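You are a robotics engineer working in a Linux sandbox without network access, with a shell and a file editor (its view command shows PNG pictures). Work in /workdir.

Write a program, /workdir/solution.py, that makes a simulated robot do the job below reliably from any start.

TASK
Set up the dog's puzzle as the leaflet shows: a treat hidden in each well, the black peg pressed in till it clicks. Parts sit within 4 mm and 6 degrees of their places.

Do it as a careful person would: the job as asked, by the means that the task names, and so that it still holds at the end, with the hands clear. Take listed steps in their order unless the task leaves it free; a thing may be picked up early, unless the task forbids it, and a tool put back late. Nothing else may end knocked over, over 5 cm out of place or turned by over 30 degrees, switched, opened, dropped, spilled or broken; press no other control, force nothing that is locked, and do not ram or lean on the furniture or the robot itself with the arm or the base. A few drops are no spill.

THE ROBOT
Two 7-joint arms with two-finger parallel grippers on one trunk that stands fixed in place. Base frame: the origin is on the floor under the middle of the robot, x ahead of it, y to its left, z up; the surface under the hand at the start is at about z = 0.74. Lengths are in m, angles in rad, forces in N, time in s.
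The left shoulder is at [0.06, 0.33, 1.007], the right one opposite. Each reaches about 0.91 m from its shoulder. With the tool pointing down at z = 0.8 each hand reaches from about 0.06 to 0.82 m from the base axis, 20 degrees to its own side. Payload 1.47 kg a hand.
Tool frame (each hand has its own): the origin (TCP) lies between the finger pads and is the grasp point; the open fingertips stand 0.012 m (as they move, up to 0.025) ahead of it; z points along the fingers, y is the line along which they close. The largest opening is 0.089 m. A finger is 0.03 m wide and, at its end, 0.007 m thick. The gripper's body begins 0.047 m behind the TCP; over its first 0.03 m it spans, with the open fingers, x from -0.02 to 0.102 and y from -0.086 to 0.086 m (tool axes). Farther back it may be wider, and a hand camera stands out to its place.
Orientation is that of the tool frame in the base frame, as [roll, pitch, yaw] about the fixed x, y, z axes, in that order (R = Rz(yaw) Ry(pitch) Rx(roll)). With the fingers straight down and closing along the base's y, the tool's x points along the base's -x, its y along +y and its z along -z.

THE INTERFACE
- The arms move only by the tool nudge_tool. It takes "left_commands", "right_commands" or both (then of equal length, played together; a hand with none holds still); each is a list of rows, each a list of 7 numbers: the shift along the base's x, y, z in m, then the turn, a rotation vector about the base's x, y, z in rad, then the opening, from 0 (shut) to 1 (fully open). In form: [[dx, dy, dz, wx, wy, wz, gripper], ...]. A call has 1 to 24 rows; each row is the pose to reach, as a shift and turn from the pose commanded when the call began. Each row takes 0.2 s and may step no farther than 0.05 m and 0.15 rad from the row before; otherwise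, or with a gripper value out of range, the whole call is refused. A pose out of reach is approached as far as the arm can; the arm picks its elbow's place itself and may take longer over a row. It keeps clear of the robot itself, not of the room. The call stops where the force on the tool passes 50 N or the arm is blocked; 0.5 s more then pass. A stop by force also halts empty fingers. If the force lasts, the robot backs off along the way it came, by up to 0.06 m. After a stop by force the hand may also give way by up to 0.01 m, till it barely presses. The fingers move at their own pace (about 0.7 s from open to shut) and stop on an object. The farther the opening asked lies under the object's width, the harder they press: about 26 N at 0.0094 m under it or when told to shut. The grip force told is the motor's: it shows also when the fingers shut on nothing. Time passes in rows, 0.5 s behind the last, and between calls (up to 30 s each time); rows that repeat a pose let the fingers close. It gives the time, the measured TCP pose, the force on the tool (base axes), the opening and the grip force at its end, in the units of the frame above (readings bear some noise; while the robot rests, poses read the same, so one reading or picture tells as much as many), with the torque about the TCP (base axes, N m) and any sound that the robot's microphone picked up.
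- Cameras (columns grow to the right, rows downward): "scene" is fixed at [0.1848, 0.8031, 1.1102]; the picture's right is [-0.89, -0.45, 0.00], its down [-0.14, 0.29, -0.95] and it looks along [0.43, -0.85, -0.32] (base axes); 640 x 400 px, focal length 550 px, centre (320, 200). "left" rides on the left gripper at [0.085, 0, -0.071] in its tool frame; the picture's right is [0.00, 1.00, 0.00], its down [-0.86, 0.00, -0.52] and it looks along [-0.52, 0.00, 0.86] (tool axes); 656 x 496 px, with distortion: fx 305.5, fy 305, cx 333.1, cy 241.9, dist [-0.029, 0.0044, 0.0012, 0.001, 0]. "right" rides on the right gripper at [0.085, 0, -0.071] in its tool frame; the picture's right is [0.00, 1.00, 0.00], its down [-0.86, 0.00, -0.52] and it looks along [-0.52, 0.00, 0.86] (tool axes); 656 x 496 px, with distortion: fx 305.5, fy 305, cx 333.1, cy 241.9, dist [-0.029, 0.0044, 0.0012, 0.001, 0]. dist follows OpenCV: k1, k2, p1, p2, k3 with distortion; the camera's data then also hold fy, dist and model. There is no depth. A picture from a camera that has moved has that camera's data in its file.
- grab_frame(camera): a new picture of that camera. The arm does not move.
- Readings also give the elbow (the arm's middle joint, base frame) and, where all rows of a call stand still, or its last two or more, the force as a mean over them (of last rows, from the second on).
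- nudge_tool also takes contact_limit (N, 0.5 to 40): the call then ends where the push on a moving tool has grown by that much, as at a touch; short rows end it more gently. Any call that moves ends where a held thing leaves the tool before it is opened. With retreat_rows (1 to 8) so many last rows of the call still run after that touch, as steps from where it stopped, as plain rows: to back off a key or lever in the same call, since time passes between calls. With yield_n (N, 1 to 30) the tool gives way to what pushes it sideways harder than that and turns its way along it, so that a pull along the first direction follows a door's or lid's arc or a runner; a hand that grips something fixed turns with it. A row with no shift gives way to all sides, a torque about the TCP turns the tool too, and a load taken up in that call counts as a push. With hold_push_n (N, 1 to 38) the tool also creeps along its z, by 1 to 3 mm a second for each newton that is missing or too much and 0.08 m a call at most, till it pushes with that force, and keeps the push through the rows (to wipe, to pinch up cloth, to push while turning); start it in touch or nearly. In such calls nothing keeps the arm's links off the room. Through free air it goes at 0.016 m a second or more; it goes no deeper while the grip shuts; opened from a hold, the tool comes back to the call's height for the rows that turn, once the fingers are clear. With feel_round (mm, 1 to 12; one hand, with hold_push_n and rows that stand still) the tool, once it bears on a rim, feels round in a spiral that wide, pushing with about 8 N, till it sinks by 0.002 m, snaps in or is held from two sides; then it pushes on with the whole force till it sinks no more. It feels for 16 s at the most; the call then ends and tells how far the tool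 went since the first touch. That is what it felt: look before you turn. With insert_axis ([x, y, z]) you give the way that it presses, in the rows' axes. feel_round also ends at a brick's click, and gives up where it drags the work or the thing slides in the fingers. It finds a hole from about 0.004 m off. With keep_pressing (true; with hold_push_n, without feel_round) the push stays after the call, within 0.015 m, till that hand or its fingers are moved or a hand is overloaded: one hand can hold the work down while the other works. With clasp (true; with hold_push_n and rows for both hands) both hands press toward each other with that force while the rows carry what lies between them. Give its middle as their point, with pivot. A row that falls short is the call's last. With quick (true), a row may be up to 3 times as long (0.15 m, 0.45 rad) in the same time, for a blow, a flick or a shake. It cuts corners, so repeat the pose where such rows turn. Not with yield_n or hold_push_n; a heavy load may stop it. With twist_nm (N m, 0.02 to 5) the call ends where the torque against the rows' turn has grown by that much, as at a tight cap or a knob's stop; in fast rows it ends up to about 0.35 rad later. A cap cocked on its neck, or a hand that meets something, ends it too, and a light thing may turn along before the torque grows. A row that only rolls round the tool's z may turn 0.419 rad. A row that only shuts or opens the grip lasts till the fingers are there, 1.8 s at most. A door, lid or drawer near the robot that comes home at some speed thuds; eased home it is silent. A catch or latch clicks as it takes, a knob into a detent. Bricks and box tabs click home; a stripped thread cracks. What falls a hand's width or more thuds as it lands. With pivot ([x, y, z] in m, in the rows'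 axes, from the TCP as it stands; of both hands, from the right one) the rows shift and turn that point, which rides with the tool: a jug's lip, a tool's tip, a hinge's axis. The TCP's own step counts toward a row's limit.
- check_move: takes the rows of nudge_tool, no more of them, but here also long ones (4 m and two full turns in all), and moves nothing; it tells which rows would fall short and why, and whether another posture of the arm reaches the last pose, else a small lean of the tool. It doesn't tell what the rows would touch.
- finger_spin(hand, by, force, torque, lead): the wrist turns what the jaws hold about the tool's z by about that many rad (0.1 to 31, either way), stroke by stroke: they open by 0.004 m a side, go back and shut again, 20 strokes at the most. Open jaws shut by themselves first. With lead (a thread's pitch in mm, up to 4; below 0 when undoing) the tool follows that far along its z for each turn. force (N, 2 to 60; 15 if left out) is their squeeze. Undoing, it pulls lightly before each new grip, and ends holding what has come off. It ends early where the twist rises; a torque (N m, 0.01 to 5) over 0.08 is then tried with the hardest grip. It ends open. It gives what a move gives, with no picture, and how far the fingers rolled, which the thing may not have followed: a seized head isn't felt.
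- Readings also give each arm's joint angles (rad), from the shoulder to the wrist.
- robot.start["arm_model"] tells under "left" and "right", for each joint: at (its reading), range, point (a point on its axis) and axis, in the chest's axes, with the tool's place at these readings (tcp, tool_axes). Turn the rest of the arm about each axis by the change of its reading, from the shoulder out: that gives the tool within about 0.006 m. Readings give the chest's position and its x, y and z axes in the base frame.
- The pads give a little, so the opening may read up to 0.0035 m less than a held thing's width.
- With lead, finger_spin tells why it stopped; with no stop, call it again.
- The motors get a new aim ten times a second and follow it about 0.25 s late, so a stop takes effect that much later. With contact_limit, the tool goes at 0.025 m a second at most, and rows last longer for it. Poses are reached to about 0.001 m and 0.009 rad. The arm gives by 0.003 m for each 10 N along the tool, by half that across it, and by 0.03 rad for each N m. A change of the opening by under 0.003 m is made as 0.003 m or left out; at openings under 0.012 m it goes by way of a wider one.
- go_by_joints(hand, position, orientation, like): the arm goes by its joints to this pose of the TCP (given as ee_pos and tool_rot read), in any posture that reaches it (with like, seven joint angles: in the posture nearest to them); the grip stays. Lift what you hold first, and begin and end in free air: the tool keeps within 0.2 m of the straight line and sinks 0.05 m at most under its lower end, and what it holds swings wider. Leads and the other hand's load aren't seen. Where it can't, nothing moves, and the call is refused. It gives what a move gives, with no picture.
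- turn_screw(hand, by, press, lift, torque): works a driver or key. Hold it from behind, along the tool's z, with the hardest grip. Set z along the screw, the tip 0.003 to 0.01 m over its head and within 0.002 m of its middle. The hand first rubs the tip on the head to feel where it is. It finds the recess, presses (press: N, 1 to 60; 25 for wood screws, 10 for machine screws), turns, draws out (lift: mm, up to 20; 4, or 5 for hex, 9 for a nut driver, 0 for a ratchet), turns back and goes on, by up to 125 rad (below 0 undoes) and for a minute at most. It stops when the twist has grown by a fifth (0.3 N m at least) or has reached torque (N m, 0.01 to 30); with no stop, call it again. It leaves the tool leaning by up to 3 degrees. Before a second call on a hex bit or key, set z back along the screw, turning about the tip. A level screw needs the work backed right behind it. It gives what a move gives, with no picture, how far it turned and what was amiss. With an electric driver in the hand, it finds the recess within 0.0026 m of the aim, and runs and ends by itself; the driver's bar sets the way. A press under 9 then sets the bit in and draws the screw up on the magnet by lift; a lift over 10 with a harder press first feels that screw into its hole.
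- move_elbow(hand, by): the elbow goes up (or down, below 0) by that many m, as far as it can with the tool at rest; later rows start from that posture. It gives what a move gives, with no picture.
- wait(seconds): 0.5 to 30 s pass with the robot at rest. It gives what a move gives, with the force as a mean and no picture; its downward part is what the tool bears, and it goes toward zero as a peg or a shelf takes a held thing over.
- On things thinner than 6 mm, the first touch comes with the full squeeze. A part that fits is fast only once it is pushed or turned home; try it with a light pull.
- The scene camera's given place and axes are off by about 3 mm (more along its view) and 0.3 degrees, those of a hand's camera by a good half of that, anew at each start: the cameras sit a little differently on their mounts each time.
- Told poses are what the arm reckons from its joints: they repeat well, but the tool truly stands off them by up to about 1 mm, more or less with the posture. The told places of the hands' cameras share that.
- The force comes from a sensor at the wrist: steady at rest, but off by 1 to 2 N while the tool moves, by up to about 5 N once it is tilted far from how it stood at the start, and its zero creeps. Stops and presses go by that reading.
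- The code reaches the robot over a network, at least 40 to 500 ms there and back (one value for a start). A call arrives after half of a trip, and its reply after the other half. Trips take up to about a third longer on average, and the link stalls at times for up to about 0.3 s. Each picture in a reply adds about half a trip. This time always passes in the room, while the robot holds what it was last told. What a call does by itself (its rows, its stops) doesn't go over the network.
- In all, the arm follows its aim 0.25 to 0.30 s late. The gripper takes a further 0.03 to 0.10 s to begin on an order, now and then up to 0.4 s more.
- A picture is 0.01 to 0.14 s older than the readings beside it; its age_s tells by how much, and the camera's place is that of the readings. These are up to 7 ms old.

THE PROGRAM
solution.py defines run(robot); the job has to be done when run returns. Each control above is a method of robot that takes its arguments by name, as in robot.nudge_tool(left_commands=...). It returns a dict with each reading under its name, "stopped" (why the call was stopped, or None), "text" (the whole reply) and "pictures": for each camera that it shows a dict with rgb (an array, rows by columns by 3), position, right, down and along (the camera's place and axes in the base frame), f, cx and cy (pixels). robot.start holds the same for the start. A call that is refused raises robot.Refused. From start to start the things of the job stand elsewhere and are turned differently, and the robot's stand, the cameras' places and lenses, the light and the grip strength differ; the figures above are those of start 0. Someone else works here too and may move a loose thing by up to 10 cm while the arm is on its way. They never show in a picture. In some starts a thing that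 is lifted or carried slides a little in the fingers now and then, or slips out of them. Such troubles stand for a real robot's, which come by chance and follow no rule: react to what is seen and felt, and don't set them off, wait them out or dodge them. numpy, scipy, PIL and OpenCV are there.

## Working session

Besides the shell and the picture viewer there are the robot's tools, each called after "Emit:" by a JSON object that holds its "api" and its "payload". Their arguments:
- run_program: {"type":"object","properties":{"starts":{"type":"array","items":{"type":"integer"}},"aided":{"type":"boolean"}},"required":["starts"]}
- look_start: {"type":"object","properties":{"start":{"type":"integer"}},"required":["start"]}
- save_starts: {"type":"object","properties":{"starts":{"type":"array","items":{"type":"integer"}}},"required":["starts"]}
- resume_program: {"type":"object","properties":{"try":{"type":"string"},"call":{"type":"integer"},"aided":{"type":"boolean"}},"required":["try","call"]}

Start 0 reads:
time: 0.0
left_ee_pos: [0.4308, 0.1699, 1.0457]
left_tool_rot: [3.141, 0.0, 3.142]
left_force: [0.0, 0.0, 0.0]
left_torque: [0.0, 0.0, 0.0]
left_opening: 0.0888
left_grip_force: 0.0
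left_joint angles: [0.691, -0.265, -0.25, 2.08, -0.068, 1.318, -2.674]
left_elbow: [0.0471, 0.3578, 1.303]
right_ee_pos: [0.4407, -0.1419, 1.0098]
right_tool_rot: [3.142, 0.0, -3.141]
right_force: [0.0, 0.0, 0.0]
right_torque: [0.0, 0.0, 0.0]
right_opening: 0.0888
right_grip_force: 0.0
right_joint angles: [1.456, -0.295, -0.895, 2.1, -0.241, 1.239, -2.48]
right_elbow: [0.0941, -0.3878, 1.297]
chest position: [-0.0001, -0.0001, 1.007]
chest axes: [[1.0, -0.0004, 0.0], [0.0004, 1.0, 0.0], [0.0, 0.0, 1.0]]
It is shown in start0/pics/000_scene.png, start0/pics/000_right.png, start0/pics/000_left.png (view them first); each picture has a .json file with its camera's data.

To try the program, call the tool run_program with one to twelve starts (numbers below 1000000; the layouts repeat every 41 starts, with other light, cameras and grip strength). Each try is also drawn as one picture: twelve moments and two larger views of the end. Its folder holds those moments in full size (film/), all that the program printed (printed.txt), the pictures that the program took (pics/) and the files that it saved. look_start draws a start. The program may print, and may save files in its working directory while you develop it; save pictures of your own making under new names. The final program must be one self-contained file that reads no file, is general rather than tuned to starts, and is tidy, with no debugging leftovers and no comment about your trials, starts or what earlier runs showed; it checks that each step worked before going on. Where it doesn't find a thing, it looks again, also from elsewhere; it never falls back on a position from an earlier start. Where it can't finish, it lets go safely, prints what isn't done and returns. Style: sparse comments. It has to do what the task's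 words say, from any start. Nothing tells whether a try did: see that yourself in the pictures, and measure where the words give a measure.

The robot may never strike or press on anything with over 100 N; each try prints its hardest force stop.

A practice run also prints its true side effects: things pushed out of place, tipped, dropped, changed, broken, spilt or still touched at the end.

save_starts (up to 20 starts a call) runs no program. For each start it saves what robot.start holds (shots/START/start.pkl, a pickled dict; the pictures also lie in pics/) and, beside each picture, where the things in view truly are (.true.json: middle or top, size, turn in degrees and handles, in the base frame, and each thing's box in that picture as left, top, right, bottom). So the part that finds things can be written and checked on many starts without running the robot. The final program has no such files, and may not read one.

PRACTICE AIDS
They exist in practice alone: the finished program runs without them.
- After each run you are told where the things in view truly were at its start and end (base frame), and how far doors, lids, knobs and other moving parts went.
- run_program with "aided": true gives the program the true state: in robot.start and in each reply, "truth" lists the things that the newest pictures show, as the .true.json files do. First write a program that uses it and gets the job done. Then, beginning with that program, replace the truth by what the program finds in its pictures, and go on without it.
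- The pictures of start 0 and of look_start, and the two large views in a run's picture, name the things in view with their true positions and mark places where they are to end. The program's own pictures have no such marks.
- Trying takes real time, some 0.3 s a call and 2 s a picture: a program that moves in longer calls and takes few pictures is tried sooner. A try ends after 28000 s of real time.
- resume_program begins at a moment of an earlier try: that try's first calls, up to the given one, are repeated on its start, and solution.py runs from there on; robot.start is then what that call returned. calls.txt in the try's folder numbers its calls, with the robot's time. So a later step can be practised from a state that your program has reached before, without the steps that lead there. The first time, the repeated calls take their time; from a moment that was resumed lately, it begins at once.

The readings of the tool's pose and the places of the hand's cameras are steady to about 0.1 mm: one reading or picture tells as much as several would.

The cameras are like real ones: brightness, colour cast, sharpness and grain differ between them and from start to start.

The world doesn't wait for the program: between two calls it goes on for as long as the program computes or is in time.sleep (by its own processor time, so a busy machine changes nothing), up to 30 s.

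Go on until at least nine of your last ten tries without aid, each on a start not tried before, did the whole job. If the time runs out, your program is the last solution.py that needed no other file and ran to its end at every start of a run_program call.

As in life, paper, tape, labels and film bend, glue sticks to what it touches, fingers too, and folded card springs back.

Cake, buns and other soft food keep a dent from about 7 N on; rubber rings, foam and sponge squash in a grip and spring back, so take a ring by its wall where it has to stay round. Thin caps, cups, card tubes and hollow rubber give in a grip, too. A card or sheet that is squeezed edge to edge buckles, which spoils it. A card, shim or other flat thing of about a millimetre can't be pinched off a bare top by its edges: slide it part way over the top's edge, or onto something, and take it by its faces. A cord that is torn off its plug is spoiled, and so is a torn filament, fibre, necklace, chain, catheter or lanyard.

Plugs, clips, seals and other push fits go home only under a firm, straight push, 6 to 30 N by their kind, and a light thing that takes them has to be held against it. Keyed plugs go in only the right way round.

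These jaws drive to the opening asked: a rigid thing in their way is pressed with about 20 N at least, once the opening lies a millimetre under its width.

```bash
cd /workdir; ls -laR . | head -50; cat start0/pics/*.json; nproc; free -g; python3 -c "import cv2, scipy, numpy; print(cv2.__version__, scipy.__version__, numpy.__version__)"
```

```text
.:
total 16
drwxr-xr-x  4 agent agent 4096 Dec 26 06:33 .
drwxr-xr-x 22 root  root  4096 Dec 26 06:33 ..
drwxr-xr-x  2 agent agent 4096 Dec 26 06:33 pics
drwxr-xr-x  3 agent agent 4096 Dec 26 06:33 start0

./pics:
total 8
drwxr-xr-x 2 agent agent 4096 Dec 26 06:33 .
drwxr-xr-x 4 agent agent 4096 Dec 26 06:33 ..

./start0:
total 12
drwxr-xr-x 3 agent agent 4096 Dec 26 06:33 .
drwxr-xr-x 4 agent agent 4096 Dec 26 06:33 ..
drwxr-xr-x 2 agent agent 4096 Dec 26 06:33 pics

./start0/pics:
total 1124
drwxr-xr-x 2 agent agent   4096 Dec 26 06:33 .
drwxr-xr-x 3 agent agent   4096 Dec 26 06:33 ..
-rw-r--r-- 1 agent agent    273 Jan  1  1970 000_left.json
-rw-r--r-- 1 agent agent 354166 Jan  1  1970 000_left.png
-rw-r--r-- 1 agent agent    269 Jan  1  1970 000_right.json
-rw-r--r-- 1 agent agent 431158 Jan  1  1970 000_right.png
-rw-r--r-- 1 agent agent    198 Jan  1  1970 000_scene.json
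-rw-r--r-- 1 agent agent 337870 Jan  1  1970 000_scene.png
{"position": [0.3462, 0.1702, 1.1158], "right": [-0.0003, 1.0, -0.0007], "down": [0.8555, 0.0007, 0.5177], "along": [0.5177, -0.0005, -0.8555], "f": 305.5, "cx": 333.1, "cy": 241.9, "fy": 305.0, "dist": [-0.029, 0.0044, 0.0012, 0.001, 0], "model": "radial", "age_s": 0.044}{"position": [0.356, -0.1416, 1.0799], "right": [-0.0006, 1.0, -0.0005], "down": [0.856, 0.0008, 0.517], "along": [0.517, -0.0001, -0.856], "f": 305.5, "cx": 333.1, "cy": 241.9, "fy": 305.0, "dist": [-0.029, 0.0044, 0.0012, 0.001, 0], "model": "radial", "age_s": 0.043}{"position": [0.1848, 0.8031, 1.1102], "right": [-0.893, -0.4501, 0.0], "down": [-0.1437, 0.2852, -0.9476], "along": [0.4265, -0.8462, -0.3193], "f": 549.5, "cx": 320.0, "cy": 200.0, "age_s": 0.093}2
               total        used        free      shared  buff/cache   available
Mem:               3           0           3           0           0           3
Swap:              0           0           0
4.12.0 1.16.1 2.3.5
```

View /workdir/start0/pics/000_scene.png

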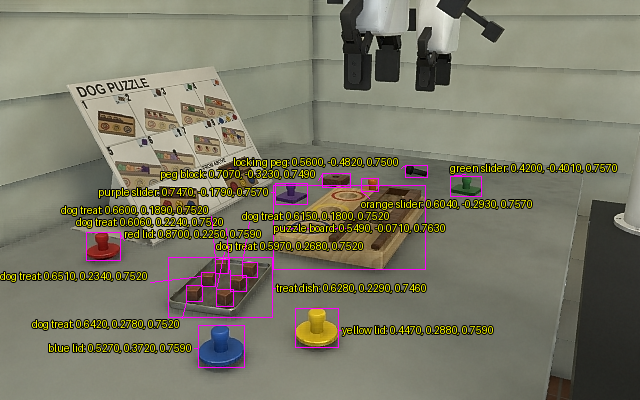

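View /workdir/start0/pics/000_right.png

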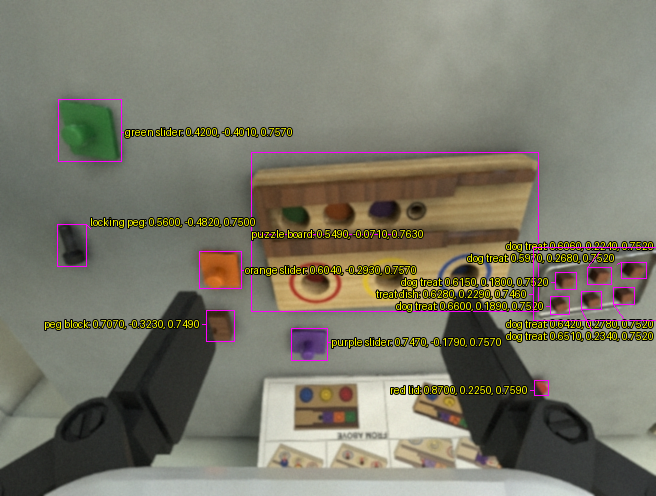

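View /workdir/start0/pics/000_left.png

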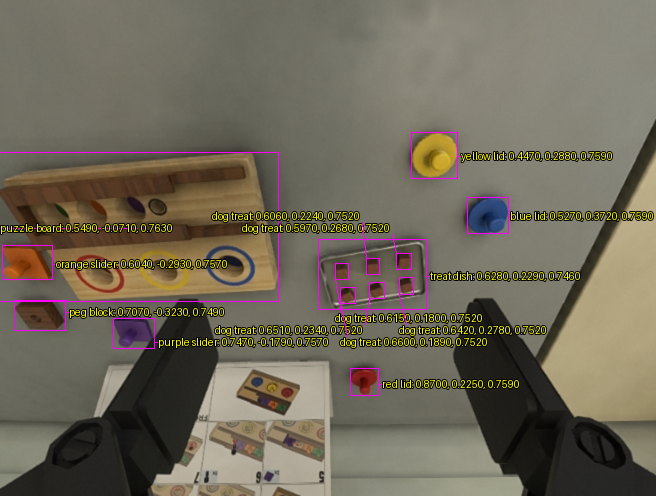

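Emit:
{"api": "save_starts", "payload": {"starts": [0,1,2,3,4,5,6,7,8,9,10,11,12,13,14,15,16,17,18,19]}}

```text
shots/0: start.pkl, pics/000_scene.true.json, pics/000_right.true.json, pics/000_left.true.json
shots/1: start.pkl, pics/000_scene.true.json, pics/000_right.true.json, pics/000_left.true.json
shots/2: start.pkl, pics/000_scene.true.json, pics/000_right.true.json, pics/000_left.true.json
shots/3: start.pkl, pics/000_scene.true.json, pics/000_right.true.json, pics/000_left.true.json
shots/4: start.pkl, pics/000_scene.true.json, pics/000_right.true.json, pics/000_left.true.json
shots/5: start.pkl, pics/000_scene.true.json, pics/000_right.true.json, pics/000_left.true.json
shots/6: start.pkl, pics/000_scene.true.json, pics/000_right.true.json, pics/000_left.true.json
shots/7: start.pkl, pics/000_scene.true.json, pics/000_right.true.json, pics/000_left.true.json
shots/8: start.pkl, pics/000_scene.true.json, pics/000_right.true.json, pics/000_left.true.json
shots/9: start.pkl, pics/000_scene.true.json, pics/000_right.true.json, pics/000_left.true.json
shots/10: start.pkl, pics/000_scene.true.json, pics/000_right.true.json, pics/000_left.true.json
shots/11: start.pkl, pics/000_scene.true.json, pics/000_right.true.json, pics/000_left.true.json
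shots/12: start.pkl, pics/000_scene.true.json, pics/000_right.true.json, pics/000_left.true.json
shots/13: start.pkl, pics/000_scene.true.json, pics/000_right.true.json, pics/000_left.true.json
shots/14: start.pkl, pics/000_scene.true.json, pics/000_right.true.json, pics/000_left.true.json
shots/15: start.pkl, pics/000_scene.true.json, pics/000_right.true.json, pics/000_left.true.json
shots/16: start.pkl, pics/000_scene.true.json, pics/000_right.true.json, pics/000_left.true.json
shots/17: start.pkl, pics/000_scene.true.json, pics/000_right.true.json, pics/000_left.true.json
shots/18: start.pkl, pics/000_scene.true.json, pics/000_right.true.json, pics/000_left.true.json
shots/19: start.pkl, pics/000_scene.true.json, pics/000_right.true.json, pics/000_left.true.json
```

Emit:
{"api": "look_start", "payload": {"start": 1}}

```text
time: 0.0
left_ee_pos: [0.3203, 0.6339, 1.0998]
left_tool_rot: [3.141, 0.0, 3.14]
left_force: [0.0, 0.0, 0.0]
left_torque: [0.0, 0.0, 0.0]
left_opening: 0.0888
left_grip_force: 0.1
left_joint angles: [-1.004, -0.262, 0.12, 1.93, 0.031, 1.471, 2.25]
left_elbow: [0.052, 0.3052, 1.3039]
right_ee_pos: [0.3653, -0.1409, 1.0783]
right_tool_rot: [-3.138, -0.002, 3.14]
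right_force: [0.0, 0.0, 0.0]
right_torque: [0.0, 0.0, 0.0]
right_opening: 0.0888
right_grip_force: 0.1
right_joint angles: [1.045, -0.44, -0.384, 2.112, -0.162, 1.447, -2.426]
right_elbow: [0.036, -0.41, 1.293]
chest position: [0.0001, -0.0, 1.0069]
chest axes: [[1.0, -0.0004, 0.0], [0.0004, 1.0, 0.0], [0.0, 0.0, 1.0]]
pictures: runs/002_start1/pics/000_scene.png, runs/002_start1/pics/000_right.png, runs/002_start1/pics/000_left.png
```

```bash
cd /workdir; ls -R shots/0 runs; cat shots/0/pics/000_right.true.json | python3 -m json.tool --compact; python3 -c "
import pickle
s=pickle.load(open('shots/0/start.pkl','rb'))
for k,v in s.items():
    if k=='pictures':
        for c,p in v.items(): print(c,{a:(b if a!='rgb' else b.shape) for a,b in p.items()})
    else: print(k,v)
"
```

```text
runs:
002_start1

runs/002_start1:
pics

runs/002_start1/pics:
000_left.json
000_left.png
000_right.json
000_right.png
000_scene.json
000_scene.png

shots/0:
pics
start.pkl

shots/0/pics:
000_left.json
000_left.png
000_left.true.json
000_right.json
000_right.png
000_right.true.json
000_scene.json
000_scene.png
000_scene.true.json
{"time_s":0.0,"things":[{"name":"puzzle board","centre":[0.549,-0.071,0.763],"size":[0.3,0.19,0.046],"yaw":94.0,"tilt":0,"foot_top_z":[0.74,0.786],"box":[251,152,538,311]},{"name":"dog treat","centre":[0.597,0.268,0.752],"size":[0.017,0.017,0.016],"yaw":-93.0,"tilt":0,"foot_top_z":[0.744,0.76],"box":[621,262,646,278]},{"name":"dog treat","centre":[0.606,0.224,0.752],"size":[0.017,0.017,0.016],"yaw":-86.0,"tilt":0,"foot_top_z":[0.744,0.76],"box":[587,267,611,284]},{"name":"dog treat","centre":[0.615,0.18,0.752],"size":[0.017,0.017,0.016],"yaw":-79.0,"tilt":0,"foot_top_z":[0.744,0.76],"box":[555,272,576,289]},{"name":"dog treat","centre":[0.642,0.278,0.752],"size":[0.017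,0.017,0.016],"yaw":-72.0,"tilt":0,"foot_top_z":[0.744,0.76],"box":[613,287,634,304]},{"name":"dog treat","centre":[0.651,0.234,0.752],"size":[0.017,0.017,0.016],"yaw":-65.0,"tilt":0,"foot_top_z":[0.744,0.76],"box":[581,291,601,309]},{"name":"dog treat","centre":[0.66,0.189,0.752],"size":[0.017,0.017,0.016],"yaw":-58.0,"tilt":0,"foot_top_z":[0.744,0.76],"box":[550,296,569,314]},{"name":"blue lid","centre":[0.527,0.372,0.759],"size":[0.052,0.052,0.039],"yaw":87.0,"tilt":0,"foot_top_z":[0.74,0.779]},{"name":"red lid","centre":[0.87,0.225,0.759],"size":[0.052,0.052,0.039],"yaw":50.0,"tilt":0,"foot_top_z":[0.74,0.779],"box":[534,380,548,395]},{"name":"yellow lid","centre":[0.447,0.288,0.759],"size":[0.052,0.052,0.039],"yaw":-166.0,"tilt":0,"foot_top_z":[0.74,0.779]},{"name":"orange slider","centre":[0.604,-0.293,0.757],"size":[0.05,0.056,0.034],"yaw":-94.0,"tilt":0,"foot_top_z":[0.74,0.774],"box":[199,251,241,288]},{"name":"purple slider","centre":[0.747,-0.179,0.757],"size":[0.05,0.056,0.034],"yaw":176.0,"tilt":0,"foot_top_z":[0.74,0.774],"box":[291,328,327,360]},{"name":"green slider","centre":[0.42,-0.401,0.757],"size":[0.05,0.056,0.034],"yaw":81.0,"tilt":0,"foot_top_z":[0.74,0.774],"box":[58,99,121,161]},{"name":"locking peg","centre":[0.56,-0.482,0.75],"size":[0.024,0.024,0.052],"yaw":-106.0,"tilt":83,"foot_top_z":[0.731,0.769],"box":[57,224,86,266]},{"name":"treat dish","centre":[0.628,0.229,0.746],"size":[0.15,0.1,0.012],"yaw":-78.0,"tilt":0,"foot_top_z":[0.74,0.752],"box":[533,247,660,320]},{"name":"peg block","centre":[0.707,-0.323,0.749],"size":[0.05,0.05,0.018],"yaw":-90.0,"tilt":0,"foot_top_z":[0.74,0.758],"box":[206,310,234,341]}]}
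stopped None
text time: 0.0
left_ee_pos: [0.4308, 0.1699, 1.0457]
left_tool_rot: [3.141, 0.0, 3.142]
left_force: [0.0, 0.0, 0.0]
left_torque: [0.0, 0.0, 0.0]
left_opening: 0.0888
left_grip_force: 0.0
left_joint angles: [0.691, -0.265, -0.25, 2.08, -0.068, 1.318, -2.674]
left_elbow: [0.0471, 0.3578, 1.303]
right_ee_pos: [0.4407, -0.1419, 1.0098]
right_tool_rot: [3.142, 0.0, -3.141]
right_force: [0.0, 0.0, 0.0]
right_torque: [0.0, 0.0, 0.0]
right_opening: 0.0888
right_grip_force: 0.0
right_joint angles: [1.456, -0.295, -0.895, 2.1, -0.241, 1.239, -2.48]
right_elbow: [0.0941, -0.3878, 1.297]
chest position: [-0.0001, -0.0001, 1.007]
chest axes: [[1.0, -0.0004, 0.0], [0.0004, 1.0, 0.0], [0.0, 0.0, 1.0]]
time 0.0
left_ee_pos [0.4308, 0.1699, 1.0457]
left_tool_rot [3.141, 0.0, 3.142]
left_force [0.0, 0.0, 0.0]
left_torque [0.0, 0.0, 0.0]
left_opening 0.0888
left_grip_force 0.0
left_joint angles [0.691, -0.265, -0.25, 2.08, -0.068, 1.318, -2.674]
left_elbow [0.0471, 0.3578, 1.303]
right_ee_pos [0.4407, -0.1419, 1.0098]
right_tool_rot [3.142, 0.0, -3.141]
right_force [0.0, 0.0, 0.0]
right_torque [0.0, 0.0, 0.0]
right_opening 0.0888
right_grip_force 0.0
right_joint angles [1.456, -0.295, -0.895, 2.1, -0.241, 1.239, -2.48]
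right_elbow [0.0941, -0.3878, 1.297]
chest position [-0.0001, -0.0001, 1.007]
chest axes [[1.0, -0.0004, 0.0], [0.0004, 1.0, 0.0], [0.0, 0.0, 1.0]]
scene {'position': array([0.1848, 0.8031, 1.1102]), 'right': array([-0.893 , -0.4501,  0.    ]), 'down': array([-0.1437,  0.2852, -0.9476]), 'along': array([ 0.4265, -0.8462, -0.3193]), 'f': 549.5, 'cx': 320.0, 'cy': 200.0, 'age_s': 0.093, 'rgb': (400, 640, 3)}
right {'position': array([ 0.356 , -0.1416,  1.0799]), 'right': array([-6.e-04,  1.e+00, -5.e-04]), 'down': array([8.56e-01, 8.00e-04, 5.17e-01]), 'along': array([ 5.17e-01, -1.00e-04, -8.56e-01]), 'f': 305.5, 'cx': 333.1, 'cy': 241.9, 'fy': 305.0, 'dist': array([-0.029 ,  0.0044,  0.0012,  0.001 ,  0.    ]), 'model': 'radial', 'age_s': 0.043, 'rgb': (496, 656, 3)}
left {'position': array([0.3462, 0.1702, 1.1158]), 'right': array([-3.e-04,  1.e+00, -7.e-04]), 'down': array([8.555e-01, 7.000e-04, 5.177e-01]), 'along': array([ 5.177e-01, -5.000e-04, -8.555e-01]), 'f': 305.5, 'cx': 333.1, 'cy': 241.9, 'fy': 305.0, 'dist': array([-0.029 ,  0.0044,  0.0012,  0.001 ,  0.    ]), 'model': 'radial', 'age_s': 0.044, 'rgb': (496, 656, 3)}
arm_model {'left': {'at': [0.69202, -0.26494, -0.24976, 2.08043, -0.0672, 1.31842, -2.67437], 'range': [[-3.05433, 3.05433], [-2.02458, 2.05949], [-3.05433, 3.05433], [-0.05236, 3.15905], [-3.05433, 3.05433], [-1.65806, 3.10669], [-3.05433, 3.05433]], 'point': [[0.06, 0.33, 0.0], [0.06, 0.33, 0.0], [0.0009, 0.3789, 0.2828], [0.047, 0.3576, 0.2961], [0.3627, 0.2041, 0.2855], [0.3627, 0.2041, 0.2855], [0.4306, 0.1699, 0.1886]], 'axis': [[0.0, 0.0, -1.0], [0.6381, 0.77, 0.0], [0.2016, -0.1671, -0.9651], [0.4346, 0.8983, -0.0647], [-0.8646, 0.4362, 0.2495], [0.4506, 0.8927, 0.0003], [-0.0004, -0.0002, 1.0]], 'slides': [False, False, False, False, False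, False, False], 'tcp': [0.4306, 0.1699, 0.0388], 'tool_axes': [[-1.0, 0.0002, -0.0004], [0.0002, 1.0, 0.0002], [0.0004, 0.0002, -1.0]]}, 'right': {'at': [1.4556, -0.29479, -0.8957, 2.09893, -0.2412, 1.23971, -2.48029], 'range': [[-3.05433, 3.05433], [-2.02458, 2.05949], [-3.05433, 3.05433], [-0.05236, 3.15905], [-3.05433, 3.05433], [-1.65806, 3.10669], [-3.05433, 3.05433]], 'point': [[0.06, -0.33, 0.0], [0.06, -0.33, 0.0], [0.0502, -0.4146, 0.2804], [0.0945, -0.3881, 0.2899], [0.3808, -0.1887, 0.2496], [0.3808, -0.1887, 0.2496], [0.4407, -0.142, 0.1526]], 'axis': [[0.0, 0.0, 1.0], [-0.9934, 0.115, 0.0], [-0.0334, -0.2887, 0.9569], [-0.535, 0.8138, 0.2268], [0.746, 0.5811, -0.3253], [-0.6142, 0.7891, 0.001], [-0.0008, 0.0006, -1.0]], 'slides': [False, False, False, False, False, False, False], 'tcp': [0.4405, -0.1419, 0.0028], 'tool_axes': [[-1.0, -0.0002, 0.0008], [-0.0002, 1.0, 0.0006], [-0.0008, 0.0006, -1.0]]}}
```

View /workdir/runs/002_start1/pics/000_scene.png

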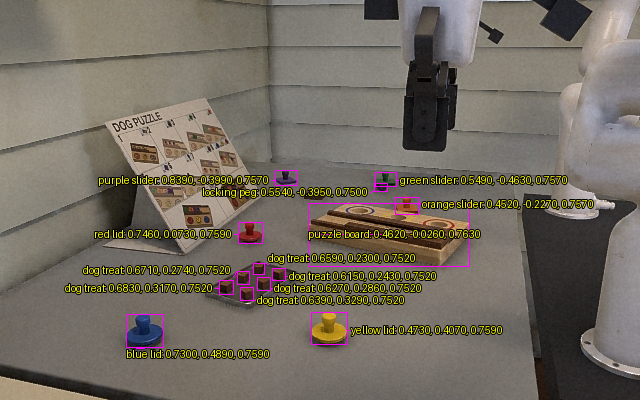

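View /workdir/runs/002_start1/pics/000_right.png

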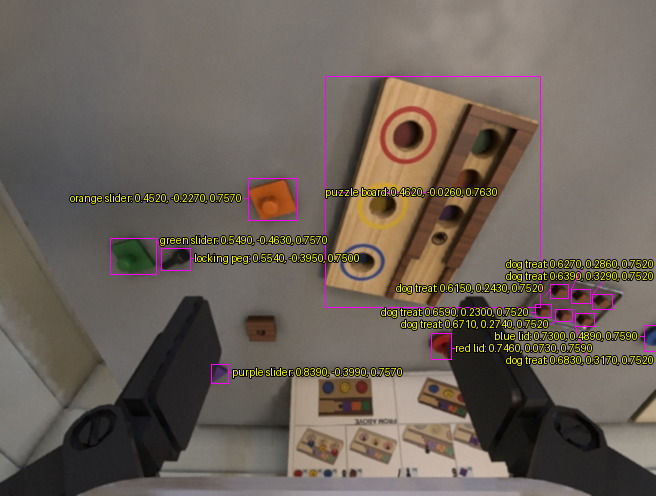

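View /workdir/runs/002_start1/pics/000_left.png

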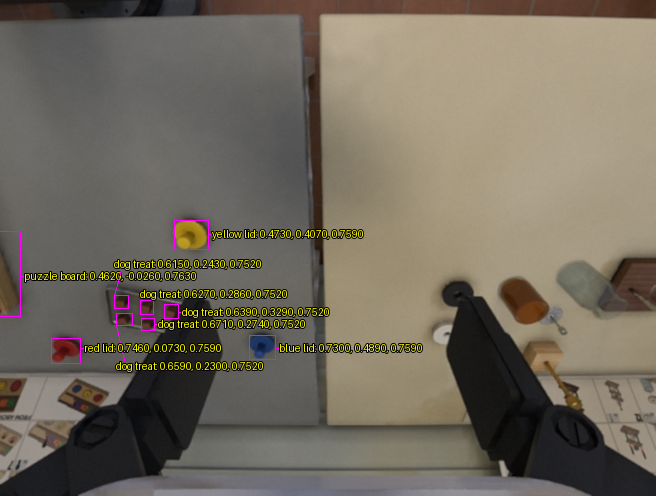

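```bash
cd /workdir; mkdir -p tools view; cat > tools/lay.py <<'E'
import json,glob,pickle,sys,numpy as np
def truth(s):
    d={}
    for c in ['scene','left','right']:
        for t in json.load(open(f'/workdir/shots/{s}/pics/000_{c}.true.json'))['things']:
            d[(t['name'],tuple(t['centre']))]=t
    return list(d.values())
if __name__=='__main__':
  for s in range(int(sys.argv[1]),int(sys.argv[2])):
    st=pickle.load(open(f'/workdir/shots/{s}/start.pkl','rb'))
    print(s,st['left_ee_pos'],st['right_ee_pos'],st['pictures']['scene']['position'],st['chest position'])
    for t in sorted(truth(s),key=lambda t:t['name']):
        if t['name']!='dog treat': print('   ',t['name'],t['centre'],t['size'],t['yaw'],t['tilt'])
    print('    treats',sum(t['name']=='dog treat' for t in truth(s)))
E
python3 tools/lay.py 0 8
python3 - <<'E'
import cv2,numpy as np
for c in ['right','left','scene']:
  for k in range(2):
    ims=[cv2.resize(cv2.imread(f'shots/{s}/pics/000_{c}.png'),None,fx=.75,fy=.75,interpolation=cv2.INTER_AREA) for s in range(k*10,k*10+10)]
    ims+= [ims[0]*0]*2
    cv2.imwrite(f'view/sheet_{c}{k}.png',np.vstack([np.hstack(ims[i*4:i*4+4]) for i in range(3)]))
E
```

```text
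0 [0.4308, 0.1699, 1.0457] [0.4407, -0.1419, 1.0098] [0.1848 0.8031 1.1102] [-0.0001, -0.0001, 1.007]
    blue lid [0.527, 0.372, 0.759] [0.052, 0.052, 0.039] 87.0 0
    green slider [0.42, -0.401, 0.757] [0.05, 0.056, 0.034] 81.0 0
    locking peg [0.56, -0.482, 0.75] [0.024, 0.024, 0.052] -106.0 83
    orange slider [0.604, -0.293, 0.757] [0.05, 0.056, 0.034] -94.0 0
    peg block [0.707, -0.323, 0.749] [0.05, 0.05, 0.018] -90.0 0
    purple slider [0.747, -0.179, 0.757] [0.05, 0.056, 0.034] 176.0 0
    puzzle board [0.549, -0.071, 0.763] [0.3, 0.19, 0.046] 94.0 0
    red lid [0.87, 0.225, 0.759] [0.052, 0.052, 0.039] 50.0 0
    treat dish [0.628, 0.229, 0.746] [0.15, 0.1, 0.012] -78.0 0
    yellow lid [0.447, 0.288, 0.759] [0.052, 0.052, 0.039] -166.0 0
    treats 6
1 [0.3203, 0.6339, 1.0998] [0.3653, -0.1409, 1.0783] [0.2818 1.0894 1.1753] [0.0001, -0.0, 1.0069]
    blue lid [0.73, 0.489, 0.759] [0.052, 0.052, 0.039] -78.0 0
    green slider [0.549, -0.463, 0.757] [0.05, 0.056, 0.034] -74.0 0
    locking peg [0.554, -0.395, 0.75] [0.024, 0.024, 0.052] -121.0 82
    orange slider [0.452, -0.227, 0.757] [0.05, 0.056, 0.034] -164.0 0
    purple slider [0.839, -0.399, 0.757] [0.05, 0.056, 0.034] -138.0 0
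    puzzle board [0.462, -0.026, 0.763] [0.3, 0.19, 0.046] -14.0 0
    red lid [0.746, 0.073, 0.759] [0.052, 0.052, 0.039] -103.0 0
    yellow lid [0.473, 0.407, 0.759] [0.052, 0.052, 0.039] -117.0 0
    treats 6
2 [0.3958, 0.2398, 1.0548] [0.3731, -0.1203, 1.0765] [0.1961 0.8406 1.1581] [0.0001, 0.0, 1.0071]
    blue lid [0.594, 0.157, 0.759] [0.052, 0.052, 0.039] 113.0 0
    green slider [0.714, -0.194, 0.757] [0.05, 0.056, 0.034] -159.0 0
    locking peg [0.567, -0.348, 0.75] [0.024, 0.024, 0.052] 2.0 83
    orange slider [0.829, -0.395, 0.757] [0.05, 0.056, 0.034] -39.0 0
    purple slider [0.436, -0.405, 0.757] [0.05, 0.056, 0.034] -59.0 0
    puzzle board [0.553, -0.085, 0.763] [0.3, 0.19, 0.046] -91.0 0
    red lid [0.43, 0.359, 0.759] [0.052, 0.052, 0.039] -169.0 0
    yellow lid [0.447, 0.181, 0.759] [0.052, 0.052, 0.039] -119.0 0
    treats 6
3 [0.4096, 0.2147, 1.0809] [0.4242, -0.1852, 1.0076] [0.022  0.7238 1.106 ] [0.0, 0.0, 1.007]
    blue lid [0.533, 0.224, 0.759] [0.052, 0.052, 0.039] 75.0 0
    green slider [0.519, -0.325, 0.757] [0.05, 0.056, 0.034] 73.0 0
    locking peg [0.765, -0.242, 0.75] [0.024, 0.024, 0.052] -38.0 82
    orange slider [0.737, -0.058, 0.757] [0.05, 0.056, 0.034] 10.0 0
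    peg block [0.707, -0.323, 0.749] [0.05, 0.05, 0.018] -90.0 0
    purple slider [0.535, -0.552, 0.757] [0.05, 0.056, 0.034] -4.0 0
    puzzle board [0.549, -0.064, 0.763] [0.3, 0.19, 0.046] -111.0 0
    red lid [0.724, 0.367, 0.759] [0.052, 0.052, 0.039] 114.0 0
    yellow lid [0.764, 0.052, 0.759] [0.052, 0.052, 0.039] 47.0 0
    treats 6
4 [0.4094, 0.216, 1.098] [0.3752, -0.1121, 1.086] [0.3903 0.1147 1.8401] [0.0, 0.0001, 1.0069]
    blue lid [0.56, 0.251, 0.759] [0.052, 0.052, 0.039] 41.0 0
    green slider [0.433, -0.241, 0.757] [0.05, 0.056, 0.034] 16.0 0
    locking peg [0.761, -0.095, 0.75] [0.024, 0.024, 0.052] -111.0 82
    orange slider [0.756, -0.18, 0.757] [0.05, 0.056, 0.034] 1.0 0
    purple slider [0.438, -0.356, 0.757] [0.05, 0.056, 0.034] 113.0 0
    puzzle board [0.583, -0.105, 0.763] [0.3, 0.19, 0.046] -89.0 0
    red lid [0.929, 0.255, 0.759] [0.052, 0.052, 0.039] -136.0 0
    treat dish [0.677, 0.179, 0.746] [0.15, 0.1, 0.012] -80.0 0
    yellow lid [0.591, 0.398, 0.759] [0.052, 0.052, 0.039] 174.0 0
    treats 6
5 [0.4282, 0.1754, 1.0442] [0.4105, -0.2139, 1.0433] [0.2257 0.4524 1.6862] [-0.0001, 0.0002, 1.0071]
    blue lid [0.701, 0.381, 0.759] [0.052, 0.052, 0.039] -40.0 0
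    green slider [0.862, -0.321, 0.757] [0.05, 0.056, 0.034] -112.0 0
    locking peg [0.782, -0.342, 0.75] [0.024, 0.024, 0.052] -15.0 82
    orange slider [0.436, -0.397, 0.757] [0.05, 0.056, 0.034] -132.0 0
    peg block [0.707, -0.323, 0.749] [0.05, 0.05, 0.018] -90.0 0
    purple slider [0.603, -0.427, 0.757] [0.05, 0.056, 0.034] 96.0 0
    puzzle board [0.45, -0.145, 0.763] [0.3, 0.19, 0.046] -84.0 0
    red lid [0.589, 0.185, 0.759] [0.052, 0.052, 0.039] 34.0 0
    treat dish [0.697, 0.213, 0.746] [0.15, 0.1, 0.012] -85.0 0
    yellow lid [0.476, 0.262, 0.759] [0.052, 0.052, 0.039] 104.0 0
    treats 6
6 [0.3289, 0.6274, 1.0456] [0.4374, -0.1519, 1.0454] [0.35   0.0495 1.9755] [0.0, 0.0, 1.007]
    blue lid [0.541, 0.21, 0.759] [0.052, 0.052, 0.039] -56.0 0
    cup lid [0.597, 0.807, 0.747] [0.055, 0.055, 0.015] -90.0 0
    green slider [0.606, -0.315, 0.757] [0.05, 0.056, 0.034] -120.0 0
    locking peg [0.803, -0.276, 0.75] [0.024, 0.024, 0.052] -35.0 83
    orange slider [0.574, -0.442, 0.757] [0.05, 0.056, 0.034] -133.0 0
    peg block [0.707, -0.323, 0.749] [0.05, 0.05, 0.018] -90.0 0
    purple slider [0.712, -0.43, 0.757] [0.05, 0.056, 0.034] 72.0 0
    puzzle board [0.622, -0.052, 0.763] [0.3, 0.19, 0.046] 106.0 0
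    red lid [0.503, 0.375, 0.759] [0.052, 0.052, 0.039] -171.0 0
    yellow lid [0.824, 0.36, 0.759] [0.052, 0.052, 0.039] -173.0 0
    treats 6
7 [0.4208, 0.1922, 1.0703] [0.4279, -0.1759, 1.0127] [0.189  0.7038 1.2675] [-0.0001, 0.0, 1.007]
    blue lid [0.608, 0.321, 0.759] [0.052, 0.052, 0.039] -66.0 0
    green slider [0.454, -0.463, 0.757] [0.05, 0.056, 0.034] 152.0 0
    locking peg [0.443, -0.239, 0.75] [0.024, 0.024, 0.052] -176.0 82
    orange slider [0.75, -0.102, 0.757] [0.05, 0.056, 0.034] -1.0 0
    peg block [0.707, -0.323, 0.749] [0.05, 0.05, 0.018] -90.0 0
    purple slider [0.618, -0.411, 0.757] [0.05, 0.056, 0.034] 132.0 0
    puzzle board [0.575, -0.036, 0.763] [0.3, 0.19, 0.046] -89.0 0
    red lid [0.854, 0.186, 0.759] [0.052, 0.052, 0.039] -122.0 0
    treat dish [0.719, 0.23, 0.746] [0.15, 0.1, 0.012] -86.0 0
    yellow lid [0.521, 0.25, 0.759] [0.052, 0.052, 0.039] 111.0 0
    treats 6
```

View /workdir/view/sheet_right0.png

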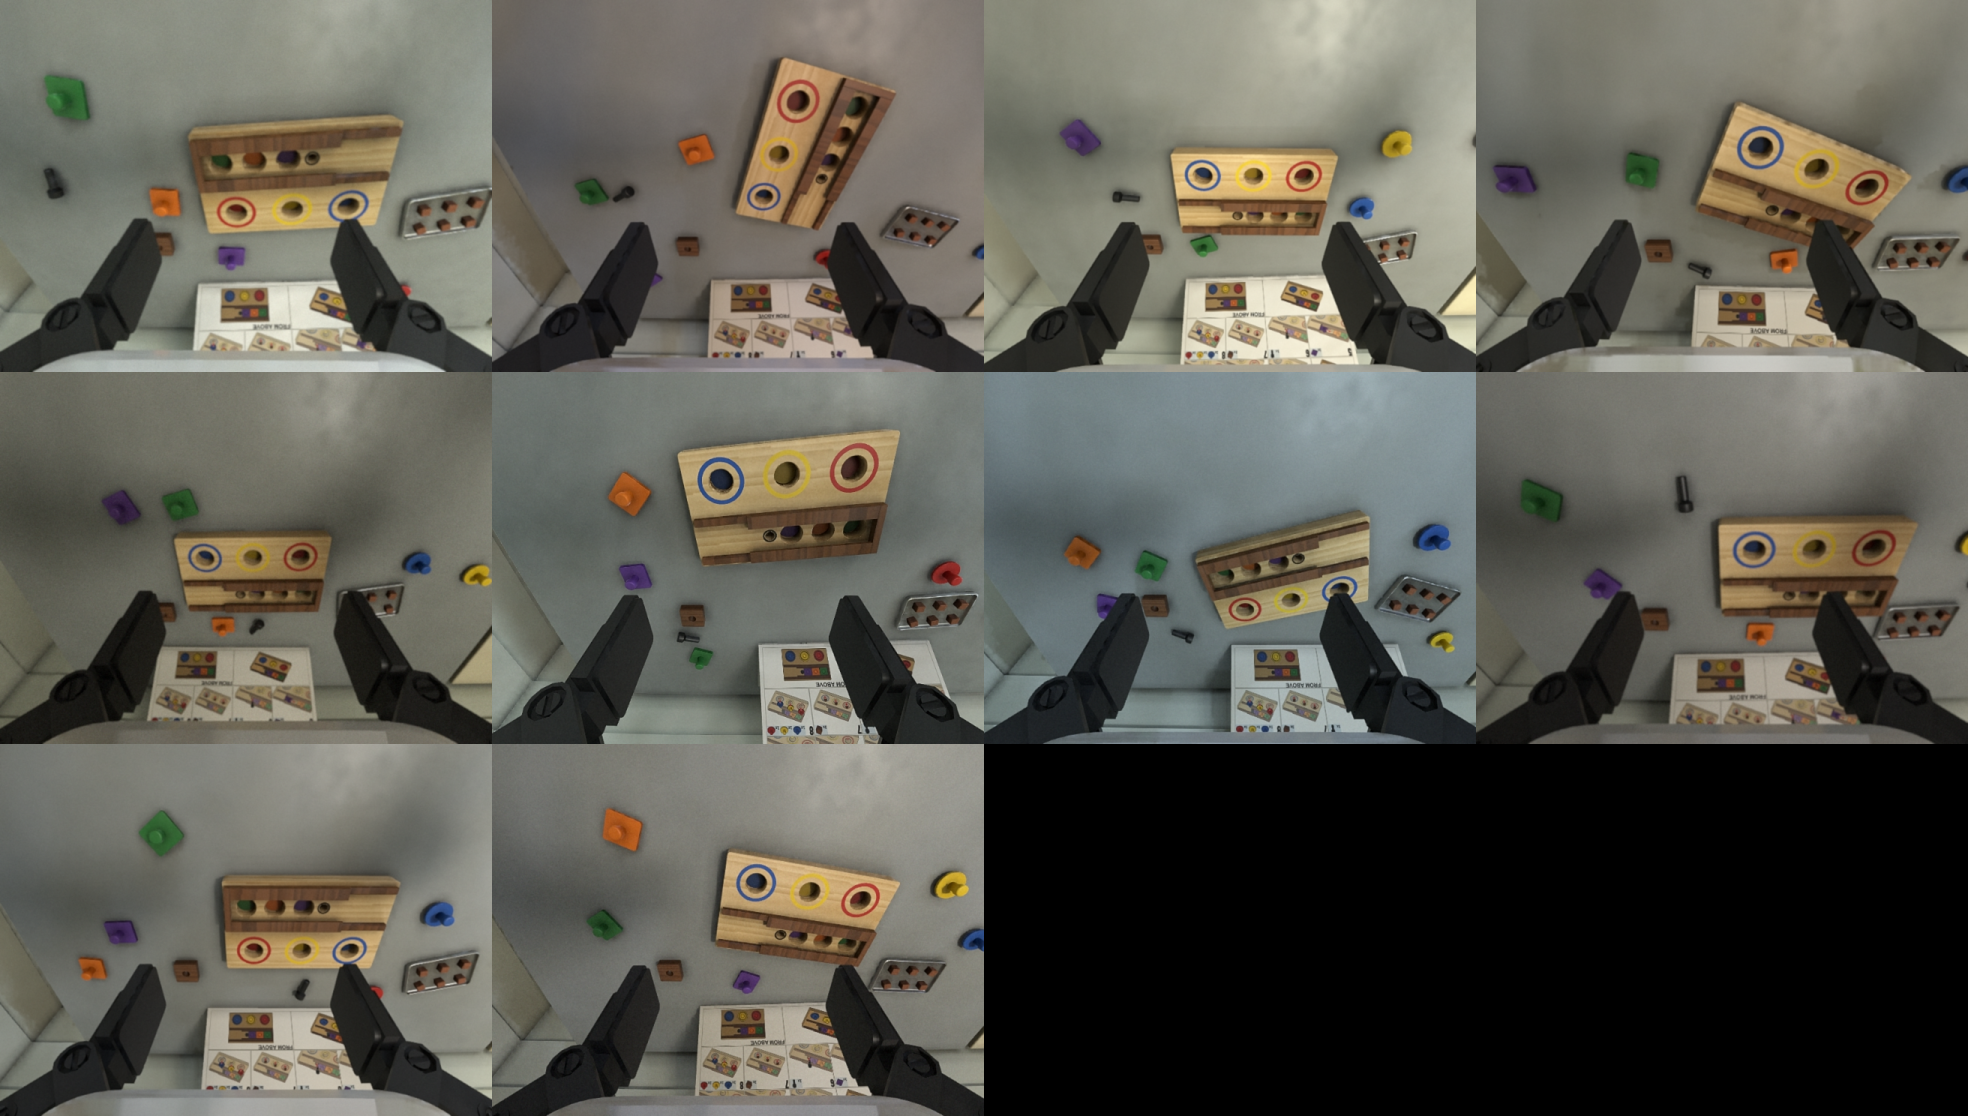

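View /workdir/view/sheet_scene0.png

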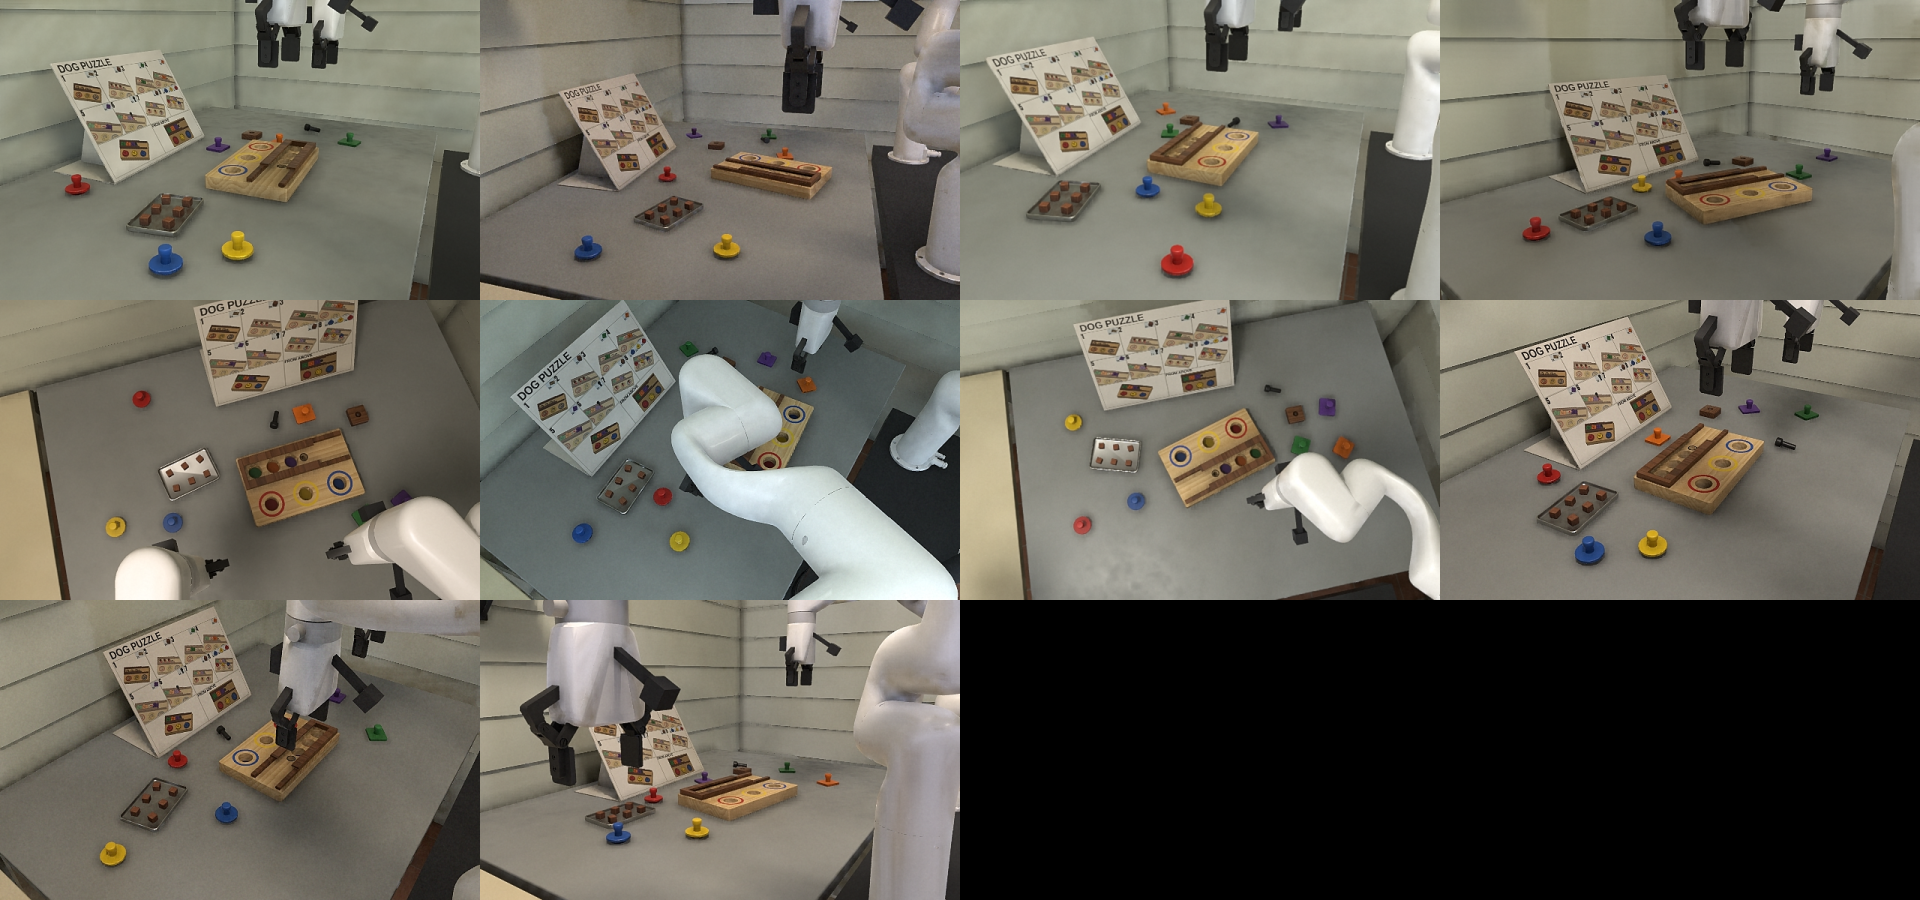

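```bash
cd /workdir; cat > tools/base.py <<'E'
import numpy as np, cv2
from scipy.spatial.transform import Rotation as Rot

def tool_rot(yaw, pitch=0.0):
    """Fingers down, turned by yaw about the vertical; pitch swings the fingers forward."""
    return Rot.from_euler('z', yaw) * Rot.from_euler('y', -pitch) * Rot.from_matrix(np.diag([-1., 1, -1]))

class Arm:
    def __init__(s, robot, name):
        s.r, s.n = robot, name
        s.p = np.array(robot.start[name + '_ee_pos'], float)
        s.R = Rot.from_euler('xyz', robot.start[name + '_tool_rot'])
        s.g = 1.0
    def go(s, p=None, R=None, g=None, step=0.045, hold=1, **kw):
        p = s.p if p is None else np.array(p, float)
        R = s.R if R is None else R
        if g is not None: s.g = g
        while True:
            d = p - s.p; w = (R * s.R.inv()).as_rotvec()
            n = max(1, int(np.ceil(max(np.linalg.norm(d) / step, np.linalg.norm(w) / 0.14))))
            m = min(n, 24 - hold)
            rows = [list(d * k / n) + list(w * k / n) + [s.g] for k in range(1, m + 1)]
            if m == n: rows += [rows[-1]] * hold
            out = s.r.nudge_tool(**{s.n + '_commands': rows}, **kw)
            s.p = s.p + d * m / n; s.R = Rot.from_rotvec(w * m / n) * s.R
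            if out['stopped']:
                s.p = np.array(out[s.n + '_ee_pos']); break
            if m == n: break
        print(s.n, np.round(p, 4), out[s.n + '_ee_pos'], out[s.n + '_tool_rot'], 'F', out[s.n + '_force'], 'op', out[s.n + '_opening'], out[s.n + '_grip_force'], out['stopped'], list(out['pictures']))
        return out
    def look(s, cam, R):
        return s.go(np.array(cam) - R.apply([0.085, 0, -0.071]), R)
E
cat tools/base.py > solution.py; cat >> solution.py <<'E'

def run(robot):
    L, R = Arm(robot, 'left'), Arm(robot, 'right')
    L.go([0.4, 0.4, 1.05])
    up = np.radians(31)
    for cam, yaw, pitch in [([0.6, -0.02, 1.1], 0, 0.5), ([0.68, -0.1, 1.05], 0, 0.6), ([0.68, 0.06, 1.05], 0, 0.6), ([0.68, -0.1, 0.96], 0, 0.6), ([0.68, 0.06, 0.96], 0, 0.6)]:
        o = R.look(cam, tool_rot(yaw, pitch))
        robot.grab_frame(camera='right')
    print(o['text'])
    for cam, yaw, pitch in [([0.5, -0.07, 1.0], 0, -up), ([0.47, -0.14, 0.92], 0, -0.3), ([0.47, 0.0, 0.92], 0, -0.3), ([0.45, -0.07, 0.9], 0, 0), ([0.5, -0.15, 0.90], 1.57, 0), ([0.5, 0.1, 0.90], -1.57, 0),
        ([0.6, -0.323, 0.87], 0, 0), ([0.48, -0.482, 0.86], 0, 0), ([0.56, -0.482, 0.88], 0, -up), ([0.34, -0.40, 0.86], 0, 0)]:
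        o = R.look(cam, tool_rot(yaw, pitch))
        robot.grab_frame(camera='right')
    for cam, yaw, pitch in [([0.37, 0.288, 0.87], 0, 0), ([0.54, 0.23, 0.87], 0, 0), ([0.34, 0.288, 0.81], 0, 0.4)]:
        o = L.look(cam, tool_rot(yaw, pitch))
        robot.grab_frame(camera='left')
E
```

```text
(no output)
```

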